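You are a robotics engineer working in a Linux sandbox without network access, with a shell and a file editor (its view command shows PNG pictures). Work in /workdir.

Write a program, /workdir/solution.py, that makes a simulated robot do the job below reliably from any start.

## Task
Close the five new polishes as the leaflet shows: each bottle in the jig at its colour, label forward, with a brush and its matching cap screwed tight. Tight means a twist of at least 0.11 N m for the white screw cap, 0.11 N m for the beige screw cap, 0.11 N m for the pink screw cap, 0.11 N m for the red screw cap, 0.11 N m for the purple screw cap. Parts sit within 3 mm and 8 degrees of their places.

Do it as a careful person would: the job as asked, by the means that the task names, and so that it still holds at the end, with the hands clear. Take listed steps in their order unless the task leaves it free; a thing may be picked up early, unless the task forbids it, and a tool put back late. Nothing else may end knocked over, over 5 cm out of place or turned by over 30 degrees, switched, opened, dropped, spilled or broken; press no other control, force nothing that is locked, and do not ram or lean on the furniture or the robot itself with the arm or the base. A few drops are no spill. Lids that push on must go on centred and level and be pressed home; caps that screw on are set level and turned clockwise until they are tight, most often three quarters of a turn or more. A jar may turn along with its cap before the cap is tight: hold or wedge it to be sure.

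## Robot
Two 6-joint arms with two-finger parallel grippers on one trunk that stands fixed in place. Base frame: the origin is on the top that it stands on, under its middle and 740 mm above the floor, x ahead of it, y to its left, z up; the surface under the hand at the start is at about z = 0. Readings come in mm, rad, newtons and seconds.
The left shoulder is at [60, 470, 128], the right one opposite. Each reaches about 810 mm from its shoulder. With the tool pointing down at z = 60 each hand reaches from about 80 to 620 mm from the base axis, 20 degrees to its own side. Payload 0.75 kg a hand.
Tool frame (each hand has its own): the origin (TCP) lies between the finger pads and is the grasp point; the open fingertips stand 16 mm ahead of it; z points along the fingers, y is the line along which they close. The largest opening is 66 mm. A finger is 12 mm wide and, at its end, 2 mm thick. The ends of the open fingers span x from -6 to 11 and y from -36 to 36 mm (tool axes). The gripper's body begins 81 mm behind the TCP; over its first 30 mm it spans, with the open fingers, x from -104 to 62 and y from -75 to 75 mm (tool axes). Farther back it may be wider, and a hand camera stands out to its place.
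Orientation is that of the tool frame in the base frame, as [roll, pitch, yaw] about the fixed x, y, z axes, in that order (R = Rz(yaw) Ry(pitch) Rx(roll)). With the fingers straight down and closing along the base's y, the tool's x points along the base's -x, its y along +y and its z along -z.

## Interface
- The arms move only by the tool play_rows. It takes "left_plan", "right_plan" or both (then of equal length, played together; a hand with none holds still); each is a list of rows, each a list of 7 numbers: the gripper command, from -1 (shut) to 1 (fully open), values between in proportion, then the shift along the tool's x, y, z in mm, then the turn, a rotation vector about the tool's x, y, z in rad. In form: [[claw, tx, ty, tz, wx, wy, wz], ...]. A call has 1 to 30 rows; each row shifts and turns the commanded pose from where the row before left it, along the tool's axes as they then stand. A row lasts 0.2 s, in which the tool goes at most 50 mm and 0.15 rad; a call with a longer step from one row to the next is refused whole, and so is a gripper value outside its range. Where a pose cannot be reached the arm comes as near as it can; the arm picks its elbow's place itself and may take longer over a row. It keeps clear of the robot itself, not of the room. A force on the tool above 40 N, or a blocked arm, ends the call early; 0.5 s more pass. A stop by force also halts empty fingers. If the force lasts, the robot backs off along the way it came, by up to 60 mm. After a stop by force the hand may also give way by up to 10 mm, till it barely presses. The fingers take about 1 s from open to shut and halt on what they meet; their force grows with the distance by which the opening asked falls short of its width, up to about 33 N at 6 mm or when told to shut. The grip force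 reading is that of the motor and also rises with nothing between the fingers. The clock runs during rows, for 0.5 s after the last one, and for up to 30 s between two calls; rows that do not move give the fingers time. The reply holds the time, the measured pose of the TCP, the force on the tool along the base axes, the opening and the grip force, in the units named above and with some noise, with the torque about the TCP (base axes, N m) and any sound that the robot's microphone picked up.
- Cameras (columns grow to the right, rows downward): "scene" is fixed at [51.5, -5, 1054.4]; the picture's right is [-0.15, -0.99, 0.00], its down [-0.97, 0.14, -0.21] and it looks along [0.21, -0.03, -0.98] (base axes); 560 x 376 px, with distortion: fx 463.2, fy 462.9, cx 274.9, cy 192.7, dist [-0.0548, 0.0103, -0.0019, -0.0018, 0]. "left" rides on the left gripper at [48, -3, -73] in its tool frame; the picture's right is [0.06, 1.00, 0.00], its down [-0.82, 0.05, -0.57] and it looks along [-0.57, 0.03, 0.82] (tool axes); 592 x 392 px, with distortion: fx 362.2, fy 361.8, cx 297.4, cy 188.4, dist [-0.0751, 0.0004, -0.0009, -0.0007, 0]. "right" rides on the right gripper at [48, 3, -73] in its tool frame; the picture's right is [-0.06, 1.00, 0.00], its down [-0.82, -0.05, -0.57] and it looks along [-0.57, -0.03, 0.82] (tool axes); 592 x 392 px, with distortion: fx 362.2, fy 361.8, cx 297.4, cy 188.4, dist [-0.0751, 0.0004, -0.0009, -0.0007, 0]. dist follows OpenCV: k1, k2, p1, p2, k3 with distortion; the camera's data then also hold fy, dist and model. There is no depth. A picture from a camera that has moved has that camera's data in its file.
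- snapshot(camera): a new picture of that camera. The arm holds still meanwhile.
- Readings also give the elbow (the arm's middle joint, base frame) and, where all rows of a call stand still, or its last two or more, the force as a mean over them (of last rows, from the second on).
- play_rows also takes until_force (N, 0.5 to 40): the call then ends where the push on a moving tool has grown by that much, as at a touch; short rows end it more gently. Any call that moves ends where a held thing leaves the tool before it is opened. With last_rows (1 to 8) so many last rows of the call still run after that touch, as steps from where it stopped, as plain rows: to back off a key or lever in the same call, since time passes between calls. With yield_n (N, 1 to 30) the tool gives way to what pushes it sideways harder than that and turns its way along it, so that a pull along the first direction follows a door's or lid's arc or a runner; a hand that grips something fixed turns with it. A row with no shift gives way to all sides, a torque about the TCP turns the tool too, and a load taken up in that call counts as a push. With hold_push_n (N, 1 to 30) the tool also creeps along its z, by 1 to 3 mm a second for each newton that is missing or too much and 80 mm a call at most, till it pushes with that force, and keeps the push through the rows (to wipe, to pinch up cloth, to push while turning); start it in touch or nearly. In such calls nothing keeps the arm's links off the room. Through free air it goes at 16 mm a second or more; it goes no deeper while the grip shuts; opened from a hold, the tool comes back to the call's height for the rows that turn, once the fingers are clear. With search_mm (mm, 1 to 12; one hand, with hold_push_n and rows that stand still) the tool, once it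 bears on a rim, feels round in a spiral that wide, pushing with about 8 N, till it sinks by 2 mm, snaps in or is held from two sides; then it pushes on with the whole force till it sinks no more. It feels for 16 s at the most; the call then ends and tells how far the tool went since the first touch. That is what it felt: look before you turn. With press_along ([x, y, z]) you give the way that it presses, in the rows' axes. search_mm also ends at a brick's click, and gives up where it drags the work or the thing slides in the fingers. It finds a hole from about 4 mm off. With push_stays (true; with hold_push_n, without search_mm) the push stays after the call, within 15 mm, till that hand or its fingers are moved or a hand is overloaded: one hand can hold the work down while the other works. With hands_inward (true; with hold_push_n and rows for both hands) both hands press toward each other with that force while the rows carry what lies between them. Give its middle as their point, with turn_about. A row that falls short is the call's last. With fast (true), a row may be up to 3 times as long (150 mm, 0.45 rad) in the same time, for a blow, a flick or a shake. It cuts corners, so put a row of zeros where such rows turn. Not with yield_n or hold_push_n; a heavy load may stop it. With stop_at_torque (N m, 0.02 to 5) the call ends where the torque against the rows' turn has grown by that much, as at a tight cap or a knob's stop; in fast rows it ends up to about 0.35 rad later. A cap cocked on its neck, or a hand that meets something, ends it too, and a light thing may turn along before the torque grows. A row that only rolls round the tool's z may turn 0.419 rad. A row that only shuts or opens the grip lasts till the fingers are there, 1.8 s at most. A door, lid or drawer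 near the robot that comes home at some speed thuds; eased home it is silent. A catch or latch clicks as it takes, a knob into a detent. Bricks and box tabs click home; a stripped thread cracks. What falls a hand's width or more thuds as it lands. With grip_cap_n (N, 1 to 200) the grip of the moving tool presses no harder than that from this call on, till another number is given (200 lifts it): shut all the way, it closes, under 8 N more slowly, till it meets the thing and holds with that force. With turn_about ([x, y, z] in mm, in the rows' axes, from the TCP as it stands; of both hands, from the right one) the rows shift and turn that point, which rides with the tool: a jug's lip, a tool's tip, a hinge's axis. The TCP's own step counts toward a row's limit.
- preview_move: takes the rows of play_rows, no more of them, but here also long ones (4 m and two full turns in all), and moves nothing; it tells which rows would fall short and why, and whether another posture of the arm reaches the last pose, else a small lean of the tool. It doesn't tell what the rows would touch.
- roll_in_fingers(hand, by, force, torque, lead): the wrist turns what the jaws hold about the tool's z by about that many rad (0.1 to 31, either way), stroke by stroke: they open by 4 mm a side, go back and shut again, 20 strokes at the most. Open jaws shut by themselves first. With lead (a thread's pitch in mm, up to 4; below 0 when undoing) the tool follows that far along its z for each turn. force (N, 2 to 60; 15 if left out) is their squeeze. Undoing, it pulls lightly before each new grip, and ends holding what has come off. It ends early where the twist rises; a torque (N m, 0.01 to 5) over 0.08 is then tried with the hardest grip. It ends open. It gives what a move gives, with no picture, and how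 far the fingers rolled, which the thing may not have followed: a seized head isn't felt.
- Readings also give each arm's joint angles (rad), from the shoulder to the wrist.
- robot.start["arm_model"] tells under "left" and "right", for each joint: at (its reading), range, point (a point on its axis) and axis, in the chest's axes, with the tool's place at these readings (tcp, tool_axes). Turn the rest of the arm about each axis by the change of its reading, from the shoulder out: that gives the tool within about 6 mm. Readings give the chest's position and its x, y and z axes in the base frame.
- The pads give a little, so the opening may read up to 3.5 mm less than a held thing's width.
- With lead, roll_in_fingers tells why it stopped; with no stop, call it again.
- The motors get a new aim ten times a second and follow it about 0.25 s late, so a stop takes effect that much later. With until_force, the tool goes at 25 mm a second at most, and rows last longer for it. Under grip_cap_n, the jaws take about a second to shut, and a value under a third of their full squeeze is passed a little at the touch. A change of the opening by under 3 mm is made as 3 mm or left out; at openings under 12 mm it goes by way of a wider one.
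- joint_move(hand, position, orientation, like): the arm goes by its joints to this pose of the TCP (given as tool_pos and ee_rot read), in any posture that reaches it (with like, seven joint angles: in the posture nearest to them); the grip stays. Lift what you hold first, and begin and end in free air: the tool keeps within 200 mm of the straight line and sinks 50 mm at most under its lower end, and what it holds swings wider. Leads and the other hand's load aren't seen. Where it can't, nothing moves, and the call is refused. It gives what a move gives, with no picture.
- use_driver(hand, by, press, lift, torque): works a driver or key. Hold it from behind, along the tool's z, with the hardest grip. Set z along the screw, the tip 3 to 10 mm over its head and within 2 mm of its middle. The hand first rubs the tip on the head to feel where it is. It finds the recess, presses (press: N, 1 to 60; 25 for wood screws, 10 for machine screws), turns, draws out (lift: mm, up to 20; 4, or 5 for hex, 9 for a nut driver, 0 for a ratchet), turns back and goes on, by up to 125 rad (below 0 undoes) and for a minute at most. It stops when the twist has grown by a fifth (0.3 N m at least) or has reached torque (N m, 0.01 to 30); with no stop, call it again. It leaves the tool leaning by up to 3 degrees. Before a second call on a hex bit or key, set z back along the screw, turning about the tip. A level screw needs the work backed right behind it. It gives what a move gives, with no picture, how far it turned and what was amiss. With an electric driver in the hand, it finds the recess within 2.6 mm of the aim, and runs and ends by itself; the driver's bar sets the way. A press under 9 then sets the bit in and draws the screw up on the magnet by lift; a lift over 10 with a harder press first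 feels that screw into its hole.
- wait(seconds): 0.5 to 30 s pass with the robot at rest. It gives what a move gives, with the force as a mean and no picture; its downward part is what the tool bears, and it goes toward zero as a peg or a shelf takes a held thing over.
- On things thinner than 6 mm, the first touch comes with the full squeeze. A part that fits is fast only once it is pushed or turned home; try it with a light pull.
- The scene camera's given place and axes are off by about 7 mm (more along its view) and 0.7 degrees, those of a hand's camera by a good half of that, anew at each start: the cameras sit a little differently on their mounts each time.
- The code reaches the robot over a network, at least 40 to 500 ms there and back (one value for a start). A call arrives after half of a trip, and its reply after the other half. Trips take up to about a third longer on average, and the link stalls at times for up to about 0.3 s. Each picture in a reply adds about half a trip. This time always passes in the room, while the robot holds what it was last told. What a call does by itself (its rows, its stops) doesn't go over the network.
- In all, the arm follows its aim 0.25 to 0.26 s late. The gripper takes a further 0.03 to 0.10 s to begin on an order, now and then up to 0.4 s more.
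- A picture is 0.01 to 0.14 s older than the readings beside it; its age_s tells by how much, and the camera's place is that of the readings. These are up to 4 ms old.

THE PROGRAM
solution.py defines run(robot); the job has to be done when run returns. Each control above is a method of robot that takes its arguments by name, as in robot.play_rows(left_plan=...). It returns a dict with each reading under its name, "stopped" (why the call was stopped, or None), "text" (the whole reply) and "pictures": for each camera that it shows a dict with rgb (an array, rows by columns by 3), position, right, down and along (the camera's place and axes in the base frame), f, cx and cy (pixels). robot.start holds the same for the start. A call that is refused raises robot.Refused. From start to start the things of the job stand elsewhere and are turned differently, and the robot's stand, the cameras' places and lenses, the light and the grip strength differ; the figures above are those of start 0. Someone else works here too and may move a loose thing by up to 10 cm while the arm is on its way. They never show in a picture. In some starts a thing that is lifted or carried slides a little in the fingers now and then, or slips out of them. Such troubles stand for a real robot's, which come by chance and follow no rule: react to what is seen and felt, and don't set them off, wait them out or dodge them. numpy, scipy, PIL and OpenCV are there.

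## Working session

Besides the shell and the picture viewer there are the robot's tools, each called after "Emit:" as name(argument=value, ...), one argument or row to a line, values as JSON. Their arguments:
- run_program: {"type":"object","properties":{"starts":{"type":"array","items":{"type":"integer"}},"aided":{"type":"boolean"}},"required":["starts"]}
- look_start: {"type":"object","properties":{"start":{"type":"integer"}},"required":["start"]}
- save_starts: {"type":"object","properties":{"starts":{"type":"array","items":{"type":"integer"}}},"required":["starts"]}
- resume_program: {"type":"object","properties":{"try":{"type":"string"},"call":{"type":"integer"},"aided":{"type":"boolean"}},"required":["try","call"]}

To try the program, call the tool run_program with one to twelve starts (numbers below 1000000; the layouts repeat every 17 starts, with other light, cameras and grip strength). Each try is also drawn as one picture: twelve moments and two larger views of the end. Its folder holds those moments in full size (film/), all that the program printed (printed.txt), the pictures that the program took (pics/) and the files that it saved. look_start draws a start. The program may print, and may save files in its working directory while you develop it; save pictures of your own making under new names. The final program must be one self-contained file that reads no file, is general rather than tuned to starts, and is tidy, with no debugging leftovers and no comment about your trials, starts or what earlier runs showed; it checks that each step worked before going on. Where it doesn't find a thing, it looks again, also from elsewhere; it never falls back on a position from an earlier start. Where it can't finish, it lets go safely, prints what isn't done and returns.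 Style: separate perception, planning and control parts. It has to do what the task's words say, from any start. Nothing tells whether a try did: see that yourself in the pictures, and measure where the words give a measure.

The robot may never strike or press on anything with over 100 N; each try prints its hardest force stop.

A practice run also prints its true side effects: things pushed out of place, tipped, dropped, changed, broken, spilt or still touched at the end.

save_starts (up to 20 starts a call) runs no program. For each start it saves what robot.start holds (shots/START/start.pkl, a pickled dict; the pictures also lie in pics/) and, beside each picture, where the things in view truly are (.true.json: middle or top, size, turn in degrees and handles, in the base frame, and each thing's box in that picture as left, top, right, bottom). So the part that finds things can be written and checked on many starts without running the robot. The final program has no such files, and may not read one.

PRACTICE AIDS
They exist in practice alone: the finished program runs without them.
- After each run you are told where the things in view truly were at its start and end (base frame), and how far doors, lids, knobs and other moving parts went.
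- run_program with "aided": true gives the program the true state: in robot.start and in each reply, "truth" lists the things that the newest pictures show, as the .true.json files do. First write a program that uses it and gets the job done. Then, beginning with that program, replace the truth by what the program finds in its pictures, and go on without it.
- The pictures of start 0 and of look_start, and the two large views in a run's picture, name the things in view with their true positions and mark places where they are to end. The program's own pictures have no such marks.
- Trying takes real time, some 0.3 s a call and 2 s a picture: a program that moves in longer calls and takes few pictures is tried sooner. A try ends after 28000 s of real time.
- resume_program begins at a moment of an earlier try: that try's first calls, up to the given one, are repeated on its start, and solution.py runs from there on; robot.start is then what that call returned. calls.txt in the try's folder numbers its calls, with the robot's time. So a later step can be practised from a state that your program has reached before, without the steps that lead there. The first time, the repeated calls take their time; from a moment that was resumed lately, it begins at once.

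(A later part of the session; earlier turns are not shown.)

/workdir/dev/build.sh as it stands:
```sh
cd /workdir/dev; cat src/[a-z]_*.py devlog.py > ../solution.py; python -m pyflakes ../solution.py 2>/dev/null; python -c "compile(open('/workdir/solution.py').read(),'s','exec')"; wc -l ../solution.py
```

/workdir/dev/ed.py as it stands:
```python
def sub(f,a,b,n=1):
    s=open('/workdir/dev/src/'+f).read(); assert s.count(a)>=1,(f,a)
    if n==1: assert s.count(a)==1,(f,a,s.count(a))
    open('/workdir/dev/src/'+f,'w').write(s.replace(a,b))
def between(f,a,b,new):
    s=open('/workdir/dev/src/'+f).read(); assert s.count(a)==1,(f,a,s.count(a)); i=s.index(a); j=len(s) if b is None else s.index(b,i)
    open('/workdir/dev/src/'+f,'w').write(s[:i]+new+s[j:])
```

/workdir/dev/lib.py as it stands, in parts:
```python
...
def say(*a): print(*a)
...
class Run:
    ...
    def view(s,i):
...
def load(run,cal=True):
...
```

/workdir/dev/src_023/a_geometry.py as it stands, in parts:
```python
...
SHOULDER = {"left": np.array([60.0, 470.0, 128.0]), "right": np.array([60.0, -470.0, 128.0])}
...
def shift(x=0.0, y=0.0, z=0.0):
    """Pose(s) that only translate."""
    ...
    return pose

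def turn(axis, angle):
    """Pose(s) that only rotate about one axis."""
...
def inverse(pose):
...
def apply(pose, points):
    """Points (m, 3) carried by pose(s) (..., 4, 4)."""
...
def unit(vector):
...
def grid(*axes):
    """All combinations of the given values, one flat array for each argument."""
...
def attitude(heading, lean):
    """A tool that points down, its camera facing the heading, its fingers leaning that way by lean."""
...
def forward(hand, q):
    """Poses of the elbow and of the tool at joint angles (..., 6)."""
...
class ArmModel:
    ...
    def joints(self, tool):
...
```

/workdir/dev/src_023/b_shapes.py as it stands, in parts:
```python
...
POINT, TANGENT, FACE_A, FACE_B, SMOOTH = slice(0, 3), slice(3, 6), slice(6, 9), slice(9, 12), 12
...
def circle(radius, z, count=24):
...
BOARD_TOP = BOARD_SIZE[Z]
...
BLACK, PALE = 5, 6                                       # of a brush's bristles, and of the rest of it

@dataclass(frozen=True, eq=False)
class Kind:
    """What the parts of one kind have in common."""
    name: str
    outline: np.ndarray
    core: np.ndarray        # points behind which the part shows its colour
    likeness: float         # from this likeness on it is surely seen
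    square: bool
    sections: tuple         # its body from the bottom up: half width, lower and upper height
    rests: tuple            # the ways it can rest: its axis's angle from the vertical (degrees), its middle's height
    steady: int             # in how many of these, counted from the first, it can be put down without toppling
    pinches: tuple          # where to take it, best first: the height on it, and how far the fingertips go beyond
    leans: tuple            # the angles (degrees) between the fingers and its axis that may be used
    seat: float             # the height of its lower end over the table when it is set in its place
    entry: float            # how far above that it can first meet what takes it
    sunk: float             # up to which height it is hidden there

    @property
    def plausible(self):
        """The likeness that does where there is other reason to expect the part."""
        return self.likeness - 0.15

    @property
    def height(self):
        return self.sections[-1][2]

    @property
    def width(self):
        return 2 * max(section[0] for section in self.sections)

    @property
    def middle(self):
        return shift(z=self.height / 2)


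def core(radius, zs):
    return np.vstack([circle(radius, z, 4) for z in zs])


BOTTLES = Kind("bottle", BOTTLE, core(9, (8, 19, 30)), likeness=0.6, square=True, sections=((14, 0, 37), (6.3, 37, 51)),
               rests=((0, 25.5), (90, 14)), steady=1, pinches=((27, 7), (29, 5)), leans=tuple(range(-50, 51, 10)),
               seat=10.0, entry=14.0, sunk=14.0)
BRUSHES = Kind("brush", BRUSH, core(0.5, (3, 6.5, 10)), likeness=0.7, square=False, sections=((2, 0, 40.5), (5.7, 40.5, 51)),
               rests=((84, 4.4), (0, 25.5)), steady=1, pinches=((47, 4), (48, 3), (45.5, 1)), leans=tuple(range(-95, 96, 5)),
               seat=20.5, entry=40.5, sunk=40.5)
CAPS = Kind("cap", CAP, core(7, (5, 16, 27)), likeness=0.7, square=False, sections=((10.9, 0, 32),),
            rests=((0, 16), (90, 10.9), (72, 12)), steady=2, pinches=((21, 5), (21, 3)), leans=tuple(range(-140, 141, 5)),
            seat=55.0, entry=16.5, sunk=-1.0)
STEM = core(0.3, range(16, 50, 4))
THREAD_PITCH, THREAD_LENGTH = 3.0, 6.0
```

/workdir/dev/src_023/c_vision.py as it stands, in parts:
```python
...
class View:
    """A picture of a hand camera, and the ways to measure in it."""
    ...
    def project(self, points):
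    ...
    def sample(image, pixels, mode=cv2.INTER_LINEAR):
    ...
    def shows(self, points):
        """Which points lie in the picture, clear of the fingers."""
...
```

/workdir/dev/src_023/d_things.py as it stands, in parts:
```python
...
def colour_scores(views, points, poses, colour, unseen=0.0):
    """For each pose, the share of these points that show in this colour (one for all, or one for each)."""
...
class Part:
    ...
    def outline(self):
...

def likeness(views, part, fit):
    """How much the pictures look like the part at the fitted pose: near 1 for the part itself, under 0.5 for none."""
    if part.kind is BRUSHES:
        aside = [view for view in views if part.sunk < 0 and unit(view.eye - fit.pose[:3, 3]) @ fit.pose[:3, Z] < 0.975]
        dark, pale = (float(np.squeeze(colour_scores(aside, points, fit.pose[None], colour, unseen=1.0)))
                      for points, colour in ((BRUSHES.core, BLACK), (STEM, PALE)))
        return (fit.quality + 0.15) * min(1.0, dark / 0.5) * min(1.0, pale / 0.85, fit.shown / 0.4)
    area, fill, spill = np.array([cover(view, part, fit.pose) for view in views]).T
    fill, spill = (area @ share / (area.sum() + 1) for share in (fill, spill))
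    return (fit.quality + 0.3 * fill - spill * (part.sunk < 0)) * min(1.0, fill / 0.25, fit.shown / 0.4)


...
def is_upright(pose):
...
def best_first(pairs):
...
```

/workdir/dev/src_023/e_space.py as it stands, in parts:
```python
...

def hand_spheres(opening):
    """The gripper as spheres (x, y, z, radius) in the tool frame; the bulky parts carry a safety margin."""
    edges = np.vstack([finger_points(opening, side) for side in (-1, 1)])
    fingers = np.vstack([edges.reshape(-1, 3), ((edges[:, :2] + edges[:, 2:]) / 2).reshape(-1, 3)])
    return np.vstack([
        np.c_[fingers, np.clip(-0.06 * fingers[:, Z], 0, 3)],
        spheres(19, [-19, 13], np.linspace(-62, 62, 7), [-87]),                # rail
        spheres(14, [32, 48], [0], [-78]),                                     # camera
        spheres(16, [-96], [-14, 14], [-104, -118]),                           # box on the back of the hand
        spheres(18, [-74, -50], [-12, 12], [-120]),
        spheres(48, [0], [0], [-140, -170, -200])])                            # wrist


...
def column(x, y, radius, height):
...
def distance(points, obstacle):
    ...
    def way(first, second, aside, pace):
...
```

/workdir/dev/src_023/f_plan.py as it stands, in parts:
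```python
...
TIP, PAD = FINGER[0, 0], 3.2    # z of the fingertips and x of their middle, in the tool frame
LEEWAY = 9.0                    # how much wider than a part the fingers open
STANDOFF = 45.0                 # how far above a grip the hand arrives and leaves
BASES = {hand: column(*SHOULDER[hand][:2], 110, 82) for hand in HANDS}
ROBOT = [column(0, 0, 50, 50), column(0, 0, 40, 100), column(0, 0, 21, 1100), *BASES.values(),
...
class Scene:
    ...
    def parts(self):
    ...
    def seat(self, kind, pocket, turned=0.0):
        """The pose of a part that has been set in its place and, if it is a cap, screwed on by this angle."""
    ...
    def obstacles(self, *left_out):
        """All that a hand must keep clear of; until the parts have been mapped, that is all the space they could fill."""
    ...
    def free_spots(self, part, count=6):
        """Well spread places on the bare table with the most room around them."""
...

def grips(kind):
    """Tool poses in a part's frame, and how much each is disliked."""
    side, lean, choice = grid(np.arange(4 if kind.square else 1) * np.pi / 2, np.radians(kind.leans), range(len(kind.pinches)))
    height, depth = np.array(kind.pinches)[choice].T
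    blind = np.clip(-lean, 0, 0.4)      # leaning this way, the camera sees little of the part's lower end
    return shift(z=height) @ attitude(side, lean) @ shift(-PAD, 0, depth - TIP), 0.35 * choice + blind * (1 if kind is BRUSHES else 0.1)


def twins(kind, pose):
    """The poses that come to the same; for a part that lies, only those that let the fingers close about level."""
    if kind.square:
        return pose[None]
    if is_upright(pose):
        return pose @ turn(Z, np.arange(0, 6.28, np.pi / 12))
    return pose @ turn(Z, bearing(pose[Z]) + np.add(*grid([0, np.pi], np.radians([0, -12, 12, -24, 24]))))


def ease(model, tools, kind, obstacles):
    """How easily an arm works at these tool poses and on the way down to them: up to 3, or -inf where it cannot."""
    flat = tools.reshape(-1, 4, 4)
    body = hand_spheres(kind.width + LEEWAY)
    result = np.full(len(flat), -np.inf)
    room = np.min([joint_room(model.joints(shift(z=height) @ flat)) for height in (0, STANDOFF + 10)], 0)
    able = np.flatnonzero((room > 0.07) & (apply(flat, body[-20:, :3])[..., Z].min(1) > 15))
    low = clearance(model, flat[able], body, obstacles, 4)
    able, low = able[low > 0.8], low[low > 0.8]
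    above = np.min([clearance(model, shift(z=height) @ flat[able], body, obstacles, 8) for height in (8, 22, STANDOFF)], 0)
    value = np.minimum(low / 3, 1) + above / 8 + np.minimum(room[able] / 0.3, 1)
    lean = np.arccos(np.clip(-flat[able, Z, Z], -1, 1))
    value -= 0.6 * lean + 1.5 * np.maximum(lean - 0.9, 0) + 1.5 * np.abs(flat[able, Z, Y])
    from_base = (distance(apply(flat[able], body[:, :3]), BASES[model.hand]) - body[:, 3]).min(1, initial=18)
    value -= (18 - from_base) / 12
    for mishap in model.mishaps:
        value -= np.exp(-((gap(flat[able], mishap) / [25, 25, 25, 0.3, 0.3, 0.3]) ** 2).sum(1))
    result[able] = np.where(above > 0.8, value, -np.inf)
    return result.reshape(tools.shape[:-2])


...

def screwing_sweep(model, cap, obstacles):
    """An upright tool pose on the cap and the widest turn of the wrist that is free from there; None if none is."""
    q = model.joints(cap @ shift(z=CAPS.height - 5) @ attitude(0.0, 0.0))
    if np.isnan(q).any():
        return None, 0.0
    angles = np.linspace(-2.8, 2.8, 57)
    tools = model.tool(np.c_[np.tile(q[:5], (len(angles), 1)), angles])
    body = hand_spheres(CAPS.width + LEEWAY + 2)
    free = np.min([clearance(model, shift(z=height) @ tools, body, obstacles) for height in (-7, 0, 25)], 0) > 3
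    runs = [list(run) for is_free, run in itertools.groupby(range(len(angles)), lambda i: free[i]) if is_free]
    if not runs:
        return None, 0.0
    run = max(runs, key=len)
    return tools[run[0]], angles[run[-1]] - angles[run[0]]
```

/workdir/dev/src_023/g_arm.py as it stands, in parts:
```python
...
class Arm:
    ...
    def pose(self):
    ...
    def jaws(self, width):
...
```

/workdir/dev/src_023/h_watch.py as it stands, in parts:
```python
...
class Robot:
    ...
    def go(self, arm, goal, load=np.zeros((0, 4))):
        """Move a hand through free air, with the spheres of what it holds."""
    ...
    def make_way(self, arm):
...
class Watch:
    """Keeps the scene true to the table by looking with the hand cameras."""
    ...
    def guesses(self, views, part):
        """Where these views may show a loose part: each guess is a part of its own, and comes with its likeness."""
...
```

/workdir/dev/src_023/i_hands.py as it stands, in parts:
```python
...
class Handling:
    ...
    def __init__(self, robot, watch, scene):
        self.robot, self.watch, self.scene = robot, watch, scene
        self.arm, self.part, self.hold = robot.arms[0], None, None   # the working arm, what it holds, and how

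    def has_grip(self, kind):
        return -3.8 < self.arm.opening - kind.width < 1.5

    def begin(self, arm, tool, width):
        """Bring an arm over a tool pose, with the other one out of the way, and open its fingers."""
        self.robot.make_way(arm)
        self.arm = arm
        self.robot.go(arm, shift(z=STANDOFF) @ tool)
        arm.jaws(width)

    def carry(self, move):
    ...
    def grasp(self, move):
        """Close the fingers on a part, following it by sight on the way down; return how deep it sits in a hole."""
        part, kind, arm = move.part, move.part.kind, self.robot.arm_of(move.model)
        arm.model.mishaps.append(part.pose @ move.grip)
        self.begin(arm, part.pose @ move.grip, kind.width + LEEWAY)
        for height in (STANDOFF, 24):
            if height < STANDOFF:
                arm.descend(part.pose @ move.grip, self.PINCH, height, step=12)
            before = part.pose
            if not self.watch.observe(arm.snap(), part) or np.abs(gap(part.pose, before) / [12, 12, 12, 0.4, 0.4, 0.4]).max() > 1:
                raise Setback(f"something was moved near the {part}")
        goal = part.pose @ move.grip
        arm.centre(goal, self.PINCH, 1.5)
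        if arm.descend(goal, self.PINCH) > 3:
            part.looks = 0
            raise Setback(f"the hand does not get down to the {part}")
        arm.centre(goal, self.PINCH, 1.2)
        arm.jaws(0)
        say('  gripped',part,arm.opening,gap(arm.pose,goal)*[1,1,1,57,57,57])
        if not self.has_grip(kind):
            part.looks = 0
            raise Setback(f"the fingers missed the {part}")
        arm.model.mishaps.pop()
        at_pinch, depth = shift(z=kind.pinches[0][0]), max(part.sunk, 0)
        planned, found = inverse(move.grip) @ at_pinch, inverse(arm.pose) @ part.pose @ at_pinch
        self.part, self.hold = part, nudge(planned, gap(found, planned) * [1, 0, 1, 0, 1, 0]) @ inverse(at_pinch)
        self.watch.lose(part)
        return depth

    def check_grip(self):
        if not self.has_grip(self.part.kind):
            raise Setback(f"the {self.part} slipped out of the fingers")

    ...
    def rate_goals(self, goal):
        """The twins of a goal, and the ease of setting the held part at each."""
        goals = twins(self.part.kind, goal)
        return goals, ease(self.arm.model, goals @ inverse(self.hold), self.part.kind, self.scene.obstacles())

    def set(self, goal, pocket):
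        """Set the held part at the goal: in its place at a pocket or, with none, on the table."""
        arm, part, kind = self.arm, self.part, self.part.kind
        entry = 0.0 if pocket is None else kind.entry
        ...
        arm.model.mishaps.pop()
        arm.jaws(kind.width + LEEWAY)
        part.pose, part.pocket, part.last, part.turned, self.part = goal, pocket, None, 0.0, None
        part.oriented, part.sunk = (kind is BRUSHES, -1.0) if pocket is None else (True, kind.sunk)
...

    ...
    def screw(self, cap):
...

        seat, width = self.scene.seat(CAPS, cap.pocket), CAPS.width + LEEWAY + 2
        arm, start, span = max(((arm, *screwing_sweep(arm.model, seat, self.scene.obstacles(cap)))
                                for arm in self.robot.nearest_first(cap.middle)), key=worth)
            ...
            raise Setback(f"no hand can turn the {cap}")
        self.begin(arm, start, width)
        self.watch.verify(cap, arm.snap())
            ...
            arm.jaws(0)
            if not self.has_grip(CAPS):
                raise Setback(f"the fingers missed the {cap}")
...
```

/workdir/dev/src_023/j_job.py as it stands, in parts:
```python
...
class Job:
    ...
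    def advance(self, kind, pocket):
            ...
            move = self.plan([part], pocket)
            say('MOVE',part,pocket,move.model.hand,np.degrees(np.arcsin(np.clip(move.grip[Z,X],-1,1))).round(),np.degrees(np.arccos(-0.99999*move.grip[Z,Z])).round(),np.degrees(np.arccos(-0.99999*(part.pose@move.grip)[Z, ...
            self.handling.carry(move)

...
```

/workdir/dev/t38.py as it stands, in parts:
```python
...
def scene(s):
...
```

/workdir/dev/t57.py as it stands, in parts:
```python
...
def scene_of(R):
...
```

```bash
cd /workdir/dev; python - <<'E'
from ed import *
sub('b_shapes.py','''STEM = core(0.3, range(16, 50, 4))
''','''STEM = core(0.3, range(16, 50, 4))
BRUSH_TOP = np.vstack([circle(radius, BRUSHES.height, 12) for radius in (1, 2.3, 3.6)])
''')
between('d_things.py','def likeness(views, part, fit):','    area, fill, spill','''def evenness(view, points):
    """From 0 to 1, how nearly these points show in one shade."""
    shades = view.sample(view.lab, view.project(points)) * View.LAB_UNIT
    return np.clip(2 - np.linalg.norm(shades.std(0)) / 2.5, 0, 1)


def likeness(views, part, fit):
    """How much the pictures look like the part at the fitted pose: near 1 for the part itself, under 0.5 for none."""
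    if part.kind is BRUSHES and part.pocket is not None:    # an empty neck has much the same outline, but no plain top
        top = apply(fit.pose, BRUSH_TOP)
        return (fit.quality + 0.15) * np.mean([evenness(view, top) for view in views if view.shows(top).all()] or [0])
    if part.kind is BRUSHES:
        aside = [view for view in views if part.sunk < 0 and unit(view.eye - fit.pose[:3, 3]) @ fit.pose[:3, Z] < 0.975]
        dark, pale = (float(np.squeeze(colour_scores(aside, points, fit.pose[None], colour, unseen=1.0)))
                      for points, colour in ((BRUSHES.core, BLACK), (STEM, PALE)))
        return (fit.quality + 0.15) * min(1.0, dark / 0.5) * min(1.0, pale / 0.85, fit.shown / 0.4)
''')
between('f_plan.py','def grips(kind):','def twins(','''@dataclass(frozen=True)
class Style:
    """A way to take a part: by its sides or by its ends, the fingers opening wider than that by the leeway."""
    kind: Kind
    by_ends: bool = False
    leeway: float = LEEWAY

    @property
    def width(self):
        return self.kind.height if self.by_ends else self.kind.width

    @property
    def opening(self):
        return self.width + self.leeway

    def grips(self):
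        """Tool poses in the part's frame, and how much each is disliked."""
        kind, cramped = self.kind, 0.1 * (LEEWAY - self.leeway)
        if self.by_ends:
            side, flip, depth = grid(np.arange(0, 6.28, np.pi / 18), [0, np.pi], [7, 5])
            poses = kind.middle @ turn(Z, side) @ turn(X, np.pi / 2) @ turn(Z, flip)
            return poses @ shift(-PAD, 0, depth - TIP), cramped + 0.1 * (10 - depth)
        side, lean, choice = grid(np.arange(4 if kind.square else 1) * np.pi / 2, np.radians(kind.leans), range(len(kind.pinches)))
        height, depth = np.array(kind.pinches)[choice].T
        blind = np.clip(-lean, 0, 0.4) * (1 if kind is BRUSHES else 0.1)    # the camera then sees little of the lower end
        return shift(z=height) @ attitude(side, lean) @ shift(-PAD, 0, depth - TIP), cramped + 0.35 * choice + blind


''')
sub('f_plan.py','def ease(model, tools, kind, obstacles):','def ease(model, tools, opening, obstacles):')
sub('f_plan.py','body = hand_spheres(kind.width + LEEWAY)\n    result','body = hand_spheres(opening)\n    result')
sub('f_plan.py','''    from_base = (distance(apply(flat[able], body[:, :3]), BASES[model.hand]) - body[:, 3]).min(1, initial=18)
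    value -= (18 - from_base) / 12
''','''    for height in (0, STANDOFF):        # the robot keeps clear of its base by its own readings
        as_read = forward(model.hand, model.joints(shift(z=height) @ flat[able]))[1]
        value -= (18 - (distance(apply(as_read, body[:, :3]), BASES[model.hand]) - body[:, 3]).min(1, initial=18)) / 18
''')
between('f_plan.py','@dataclass\nclass Move:','def screwing_sweep','''@dataclass
class Move:
    """One hand takes a part with this grip (its pose in the part's frame) and sets it at the goal."""
    model: ArmModel
    part: Part
    style: Style
    grip: np.ndarray
    goal: np.ndarray
    pocket: int     # None where the part is only laid down, to be taken anew
    worth: float


class Planner:
    """Finds how a part, taken in one style, gets to a goal."""

    def __init__(self, models, scene, part, style):
        self.models, self.scene, self.part, self.style = models, scene, part, style
        self.grips, self.dislike = style.grips()
        self.obstacles = scene.obstacles(part)
        lowest = apply(part.pose, part.kind.outline[:, POINT])[:, Z].min()
        if BOARD_TOP / 2 < lowest < 1.5 * BOARD_TOP and part.kind is not CAPS and part.sunk < 0:
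            self.obstacles.append(column(*part.middle[:2], 45, BOARD_TOP))
        self.taking = {model: self.rate(model, part.pose) for model in models}

    def rate(self, model, pose, among=None):
        """The ease of each grip (columns) on each twin (rows) of a pose; only grips among the given ones are rated."""
        poses = twins(self.part.kind, pose)
        among = np.ones(len(self.grips), bool) if among is None else among
        result = np.full((len(poses), len(self.grips)), -np.inf)
        if among.any():
            result[:, among] = ease(model, poses[:, None] @ self.grips[among], self.style.opening, self.obstacles)
        return result

    def worth(self, first, second):
        first, second = first.max(0), second.max(0)
        return 0.6 * np.minimum(first, second) + 0.2 * (first + second) - self.dislike

    def move(self, goal, pocket):
        """The best single move to the goal, or None."""
        moves = []
        for model, taking in self.taking.items():
            worth = self.worth(taking, self.rate(model, goal, np.isfinite(taking.max(0))))
            best = np.argmax(worth)
            if np.isfinite(worth[best]):
                twin = twins(self.part.kind, self.part.pose)[np.argmax(taking[:, best])]
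                grip = inverse(self.part.pose) @ twin @ self.grips[best]
                moves.append(Move(model, self.part, self.style, grip, goal, pocket, worth[best]))
        return max(moves, key=lambda move: move.worth, default=None)

    def stopovers(self, goal):
        """Poses on the bare table, each with the worth of the best move from there to the goal."""
        setting = {model: self.rate(model, goal) for model in self.models}
        return best_first((rest, max(self.worth(self.rate(model, rest, np.isfinite(there.max(0))), there).max()
                                     for model, there in setting.items()))
                          for rest in table_rests(self.scene, self.part, self.part.kind.steady))

    def detour(self, stopovers):
        """The best move to one of the stopovers, worth no more than the move that is to follow; or None."""
        best = None
        for rest, onward in stopovers:
            if onward <= (best.worth if best else -np.inf):
                break
            move = self.move(rest, None)
            if move and (best is None or move.worth > best.worth):
                best, move.worth = move, min(move.worth, onward)
        return best


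def plan(models, scene, parts, pocket):
    """The best next move that brings one of these parts toward a pocket, or None.

    A part goes by way of the open table where no grip suits both ends, where it lies in a tight spot, and where it is
    not known which way round it is.
    """
    def best():
        return max(filter(None, moves), key=lambda move: move.worth - 0.5 * (move.pocket is None), default=None)

    def beaten(worth):
        return best() is None or best().worth < worth

    kind = parts[0].kind
    goal = scene.seat(kind, pocket)
    planners = [Planner(models, scene, part, Style(kind)) for part in parts]
    moves = [planner.move(goal, pocket) for planner in planners if planner.part.oriented]
    for planner in planners[:2]:
        if beaten(1.85):
            part, stopovers = planner.part, planner.stopovers(goal)
            moves.append(planner.detour(stopovers))
            others = [Style(kind, leeway=4.0)]
            if kind is not BRUSHES and not is_upright(part.pose):
                others = [Style(kind, True), *others, Style(kind, True, 4.0)]
            for style in others:
                if beaten(1.3):
                    moves.append(Planner(models, scene, part, style).detour(stopovers))
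    return best()


def table_rests(scene, part, ways):
    """Poses in which a part may be put down on the bare table, in the first few of the ways in which it can rest."""
    for spot, (tilt, height) in itertools.product(scene.free_spots(part), part.kind.rests[:ways]):
        yaws = np.arange(0, 6.28, np.pi / 6) if tilt or part.kind.square else [0.0]
        for yaw, roll in itertools.product(yaws, np.arange(4 if tilt and part.kind.square else 1) * np.pi / 2):
            yield shift(*spot[:2], height) @ turn(Z, yaw) @ turn(Y, np.radians(tilt)) @ turn(Z, roll) @ inverse(part.kind.middle)


''')
sub('b_shapes.py','rests=((0, 25.5), (90, 14)), steady=1','rests=((0, 25.5), (90, 14)), steady=2')
# handling
sub('i_hands.py','''        self.arm, self.part, self.hold = robot.arms[0], None, None   # the working arm, what it holds, and how

    def has_grip(self, kind):
        return -3.8 < self.arm.opening - kind.width < 1.5

    def begin(self, arm, tool, width):
        """Bring an arm over a tool pose, with the other one out of the way, and open its fingers."""
        self.robot.make_way(arm)
        self.arm = arm
        self.robot.go(arm, shift(z=STANDOFF) @ tool)
        arm.jaws(width)
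''','''        self.arm, self.style = robot.arms[0], None      # the working arm, and the way it takes things
        self.part, self.hold = None, None               # what it holds, and the pose of that in the tool frame

    def has_grip(self):
        return -3.8 < self.arm.opening - self.style.width < 1.5

    def begin(self, arm, tool, style):
        """Bring an arm over a tool pose with its fingers ready, the other one being out of the way."""
        self.robot.make_way(arm)
        self.arm, self.style = arm, style
        arm.jaws(style.opening)
        self.robot.go(arm, shift(z=STANDOFF) @ tool)
''')
sub('i_hands.py','self.begin(arm, part.pose @ move.grip, kind.width + LEEWAY)','self.begin(arm, part.pose @ move.grip, move.style)')
sub('i_hands.py','if not self.has_grip(kind):','if not self.has_grip():')
sub('i_hands.py','        if not self.has_grip(self.part.kind):','        if not self.has_grip():')
sub('i_hands.py','not self.has_grip(self.part.kind):','not self.has_grip():')
sub('i_hands.py','if not self.has_grip(CAPS):','if not self.has_grip():')
sub('i_hands.py','''return goals, ease(self.arm.model, goals @ inverse(self.hold), self.part.kind, self.scene.obstacles())''',
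 '''return goals, ease(self.arm.model, shift(z=2) @ goals @ inverse(self.hold), self.style.opening, self.scene.obstacles())''')
sub('i_hands.py','        arm.jaws(kind.width + LEEWAY)\n','        arm.jaws(self.style.opening)\n')
sub('i_hands.py','seat, width = self.scene.seat(CAPS, cap.pocket), CAPS.width + LEEWAY + 2','seat, style = self.scene.seat(CAPS, cap.pocket), Style(CAPS, leeway=LEEWAY + 2)')
sub('i_hands.py','self.begin(arm, start, width)','self.begin(arm, start, style)',2)
sub('i_hands.py','arm.jaws(width)','arm.jaws(style.opening)')
sub('i_hands.py','screwing_sweep(arm.model, seat, self.scene.obstacles(cap))','screwing_sweep(arm.model, seat, style.opening, self.scene.obstacles(cap))')
sub('f_plan.py','def screwing_sweep(model, cap, obstacles):','def screwing_sweep(model, cap, opening, obstacles):')
sub('f_plan.py','hand_spheres(CAPS.width + LEEWAY + 2)','hand_spheres(opening)')
sub('j_job.py',"say('MOVE',part,pocket,move.model.hand,","say('MOVE',part,pocket,move.model.hand,'ENDS'*move.style.by_ends+'NARROW'*(move.style.leeway<5),")
E
cat > t78.py <<'E'
from t57 import *
import time
for run,kind,col,pocket in (('023_start19',CAPS,4,4),('023_start26',CAPS,0,0),('023_start100005',CAPS,2,2),('023_start100005',BOTTLES,3,3)):
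    R=Run(run); sc=scene_of(R); part=(sc.caps if kind is CAPS else sc.bottles)[col]
    i=int(re.findall(r'\[(\d+)\] SETBACK (?:no hand can bring the '+str(part)+'|the right arm was stopped)',R.out)[0 if '26' in run else 1])
    V=[R.view(j) for j in [j for j in R.snaps if j<=i][-2:]]
    W=Watch(None,sc); g,l=best_first(W.guesses(V,part))[0]; part.pose=g.pose; part.oriented=True
    for p in range(5):
        for b in (sc.bottles,sc.brushes,sc.caps):
            if p!=pocket or (kind is CAPS and b is not sc.caps): b[p].pose=sc.seat(b[p].kind,p); b[p].pocket=p
    t=time.time(); m=plan(list(R.M.values()),sc,[part],pocket); print(run,part.middle,round(l,2),round(time.time()-t,1),'s',m and (m.model.hand,m.style.by_ends,m.style.leeway,m.pocket,round(m.worth,2),(part.pose@m.grip)[:3,1:].T.ravel(),m.goal[:3,2:].T.ravel()))
E
python t78.py
```

```text
023_start19 [ 266.49 -229.78   19.2 ] 0.93 3.1 s ('right', True, 9.0, None, np.float64(2.53), array([  -0.05,   -1.  ,    0.  ,    0.24,   -0.01,   -0.97,  261.09, -229.5 ,   27.64]), array([ -0.87,   0.5 ,   0.  , 143.86,  92.  ,  10.9 ]))
023_start26 [ 182.38 -401.62   11.03] 1.01 3.9 s ('right', True, 9.0, None, np.float64(2.32), array([  -0.64,    0.77,   -0.  ,   -0.26,   -0.22,   -0.94,  187.21, -397.64,   18.86]), array([ -0.87,  -0.5 ,   0.  , 203.86,   8.  ,  10.9 ]))
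023_start100005 [ 158.65 -389.54   11.92] 1.12 4.7 s ('right', False, 9.0, 2, np.float64(0.86), array([  -1.  ,   -0.02,   -0.  ,    0.01,   -0.64,   -0.77,  158.41, -374.7 ,   18.68]), array([  0.  ,   0.  ,   1.  , 300.75, -50.85,  55.  ]))
023_start100005 [446.46  37.3   13.39] 0.7 2.9 s ('right', False, 4.0, None, np.float64(0.57), array([ -0.92,   0.39,  -0.  ,   0.25,   0.59,  -0.77, 443.14,  29.57,  24.28]), array([   0.,    0.,    1.,  170., -100.,    0.]))
```

```bash
cd /workdir/dev; cat >> t78.py <<'E'
    for st in (Style(kind),Style(kind,True),Style(kind,True,4.)):
        P=Planner(list(R.M.values()),sc,part,st); print('   ',st.by_ends,[round(t.max(),2) for t in P.taking.values()])
    print(apply(inverse(sc.leaflet),part.middle),part.pose[:3,Z],sc.leaflet[:3,X])
E
python t78.py | cut -c1-120
```

```text
023_start19 [ 266.49 -229.78   19.2 ] 0.93 3.1 s ('right', True, 9.0, None, np.float64(2.53), array([  -0.05,   -1.  ,  
    False [np.float64(-inf), np.float64(-inf)]
    True [np.float64(-inf), np.float64(2.85)]
    True [np.float64(-inf), np.float64(2.85)]
[[ 276.02 -187.52   18.27]] [-0.05 -1.    0.  ] [ 0.16 -0.99 -0.  ]
023_start26 [ 182.38 -401.62   11.03] 1.01 4.0 s ('right', True, 9.0, None, np.float64(2.32), array([  -0.64,    0.77,  
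    False [np.float64(-inf), np.float64(0.46)]
    True [np.float64(-inf), np.float64(2.72)]
    True [np.float64(-inf), np.float64(2.75)]
[[ 389.77 -280.58   10.3 ]] [ 0.64 -0.77  0.  ] [ 0.04 -1.    0.  ]
023_start100005 [ 158.65 -389.54   11.92] 1.12 4.5 s ('right', False, 9.0, 2, np.float64(0.86), array([  -1.  ,   -0.02,
    False [np.float64(-inf), np.float64(0.8)]
    True [np.float64(-inf), np.float64(-inf)]
    True [np.float64(-inf), np.float64(-inf)]
[[ 349.13 -284.     11.23]] [-0.02  1.    0.  ] [-0.05 -1.   -0.  ]
023_start100005 [446.46  37.3   13.39] 0.7 2.8 s ('right', False, 4.0, None, np.float64(0.57), array([ -0.92,   0.39,  -
    False [np.float64(-inf), np.float64(-inf)]
    True [np.float64(2.14), np.float64(-inf)]
    True [np.float64(2.48), np.float64(-inf)]
[[-92.85 -20.03  11.4 ]] [-0.39 -0.92  0.  ] [-0.05 -1.   -0.  ]
```

```bash
cd /workdir/dev; python - <<'E'
import json,glob,numpy as np
for s in range(17):
    T={}
    for f in glob.glob(f'/workdir/shots/{s}/pics/*.true.json'):
        d=json.load(open(f)); d=d if isinstance(d,list) else d.get('things',d)
        for t in d: T[t['name']]=t
    b=T.get('cap board'); out=[]
    for n,t in T.items():
        if 'screw cap' in n:
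            c=np.array(t['centre']); rb=np.hypot(c[0]-60,c[1]+470); rm=np.hypot(*c[:2]); 
            gap=(b['centre'][0]+43-12.7-c[0]) if b and abs(c[1]-b['centre'][1])<110 else 999
            if rb<165 or rm<125 or gap<32 or c[2] not in (11,19) and abs(c[2]-11)>1 and abs(c[2]-19)>1: out.append(f"{n[:-10]}:{c.round()} base{rb:.0f} mast{rm:.0f} rack{gap:.0f}")
    print(s,len([n for n in T if 'screw cap' in n]),' | '.join(out))
E
```

```text
0 5 white:[ 167. -364.   11.] base151 mast400 rack999
1 5 beige:[ 214. -179.   16.] base329 mast279 rack999
2 5 pink:[ 195. -386.   11.] base159 mast432 rack999
3 5 pink:[ 202. -389.   11.] base163 mast438 rack999 | red:[ 86. -78.  11.] base393 mast116 rack999
4 5 white:[  37. -104.   11.] base367 mast110 rack999 | purple:[ 240. -218.   24.] base310 mast324 rack999
5 5 red:[ 87. -27.  11.] base444 mast91 rack999
6 5 beige:[102.   1.  11.] base473 mast102 rack999
7 5 red:[ 49. -63.  11.] base407 mast80 rack999
8 5 white:[ 208. -258.   24.] base259 mast331 rack999 | beige:[ 52. -88.  11.] base382 mast102 rack999
9 5 white:[ 180. -401.   11.] base138 mast440 rack999 | red:[ 211. -246.   15.] base270 mast324 rack999
10 5 beige:[ 242. -152.   24.] base366 mast286 rack999
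11 5 pink:[ 163. -388.   11.] base132 mast421 rack999
12 5 
13 5 pink:[ 133. -339.   11.] base150 mast364 rack999 | purple:[ 240. -218.   24.] base310 mast324 rack999
14 5 beige:[ 160. -184.   24.] base303 mast244 rack999 | pink:[ 216. -422.   11.] base163 mast474 rack999 | red:[ 124. -216.   24.] base262 mast249 rack999
15 4 white:[ 165. -235.   16.] base257 mast287 rack999
16 5 
```

```bash
cd /workdir/dev; python - <<'E'
from ed import *
sub('f_plan.py','column(*SHOULDER[hand][:2], 110, 82)','column(*SHOULDER[hand][:2], 104, 82)')
sub('f_plan.py','value -= (18 - (distance(apply(as_read, body[:, :3]), BASES[model.hand]) - body[:, 3]).min(1, initial=18)) / 18','value -= (24 - (distance(apply(as_read, body[:, :3]), BASES[model.hand]) - body[:, 3]).min(1, initial=24)) / 20')
between('f_plan.py','    def best():\n','def table_rests','''    def merit(move):
        return move.worth - 0.5 * (move.pocket is None)

    kind = parts[0].kind
    goal = scene.seat(kind, pocket)
    planners = [Planner(models, scene, part, Style(kind)) for part in parts]
    moves = [planner.move(goal, pocket) for planner in planners if planner.part.oriented]
    for planner in planners[:2]:
        if not any(move and move.worth > 1.85 for move in moves):
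            stopovers = planner.stopovers(goal)
            moves.append(planner.detour(stopovers))
            if max(taking.max() for taking in planner.taking.values()) < 1.5:
                anywhere = [(rest, max(onward, 1.5)) for rest, onward in stopovers]
                ends = (False,) if kind is BRUSHES or is_upright(planner.part.pose) else (False, True)
                moves += [Planner(models, scene, planner.part, Style(kind, by_ends, leeway)).detour(anywhere)
                          for by_ends in ends for leeway in (LEEWAY, 4.0)]
    return max(filter(None, moves), key=merit, default=None)


''')
E
python t78.py | cut -c1-200 | grep -v '^\[\['
```

```text
023_start19 [ 266.49 -229.78   19.2 ] 0.93 3.9 s ('right', True, 9.0, None, np.float64(2.53), array([  -0.05,   -1.  ,    0.  ,    0.24,   -0.01,   -0.97,  261.09, -229.5 ,   27.64]), array([ -0.87,  
    False [np.float64(-inf), np.float64(-inf)]
    True [np.float64(-inf), np.float64(2.85)]
    True [np.float64(-inf), np.float64(2.85)]
023_start26 [ 182.38 -401.62   11.03] 1.01 6.5 s ('right', True, 9.0, None, np.float64(2.33), array([  -0.64,    0.77,   -0.  ,   -0.26,   -0.22,   -0.94,  187.21, -397.64,   18.86]), array([ -0.87,  
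    False [np.float64(-inf), np.float64(0.62)]
    True [np.float64(-inf), np.float64(2.73)]
    True [np.float64(-inf), np.float64(2.75)]
023_start100005 [ 158.65 -389.54   11.92] 1.12 6.1 s ('right', False, 9.0, 2, np.float64(1.62), array([  -1.  ,   -0.02,   -0.  ,    0.01,   -0.64,   -0.77,  158.41, -374.7 ,   18.68]), array([  0.  ,
    False [np.float64(-inf), np.float64(1.49)]
    True [np.float64(-inf), np.float64(0.71)]
    True [np.float64(-inf), np.float64(1.0)]
023_start100005 [446.46  37.3   13.39] 0.7 3.1 s ('left', True, 9.0, None, 1.5, array([ -0.39,  -0.92,   0.  ,  -0.  ,  -0.  ,  -1.  , 443.53,  38.59,  24.89]), array([  1. ,   0. ,   0. , 144.5,   0.
    False [np.float64(-inf), np.float64(-inf)]
    True [np.float64(2.14), np.float64(-inf)]
    True [np.float64(2.48), np.float64(-inf)]
```

```bash
cd /workdir/dev; sh build.sh; cat exp5.py >> ../solution.py; timeout 560 python t68.py 2>&1 | tail -12 | cut -c1-160
```

```text
2182 ../solution.py
put_down ok 2 223
search ok 4 239
None True
screw setback the purple cap does not get tight 0 275
True
tighten ok 0 280
feel ok 0 281
white polish: not done, its bottle is not in the jig
beige polish: not done, its bottle is not in the jig
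pink polish: not done, its bottle is not in the jig
red polish: not done, its bottle is not in the jig
purple polish: not done, its cap is not screwed tight
```

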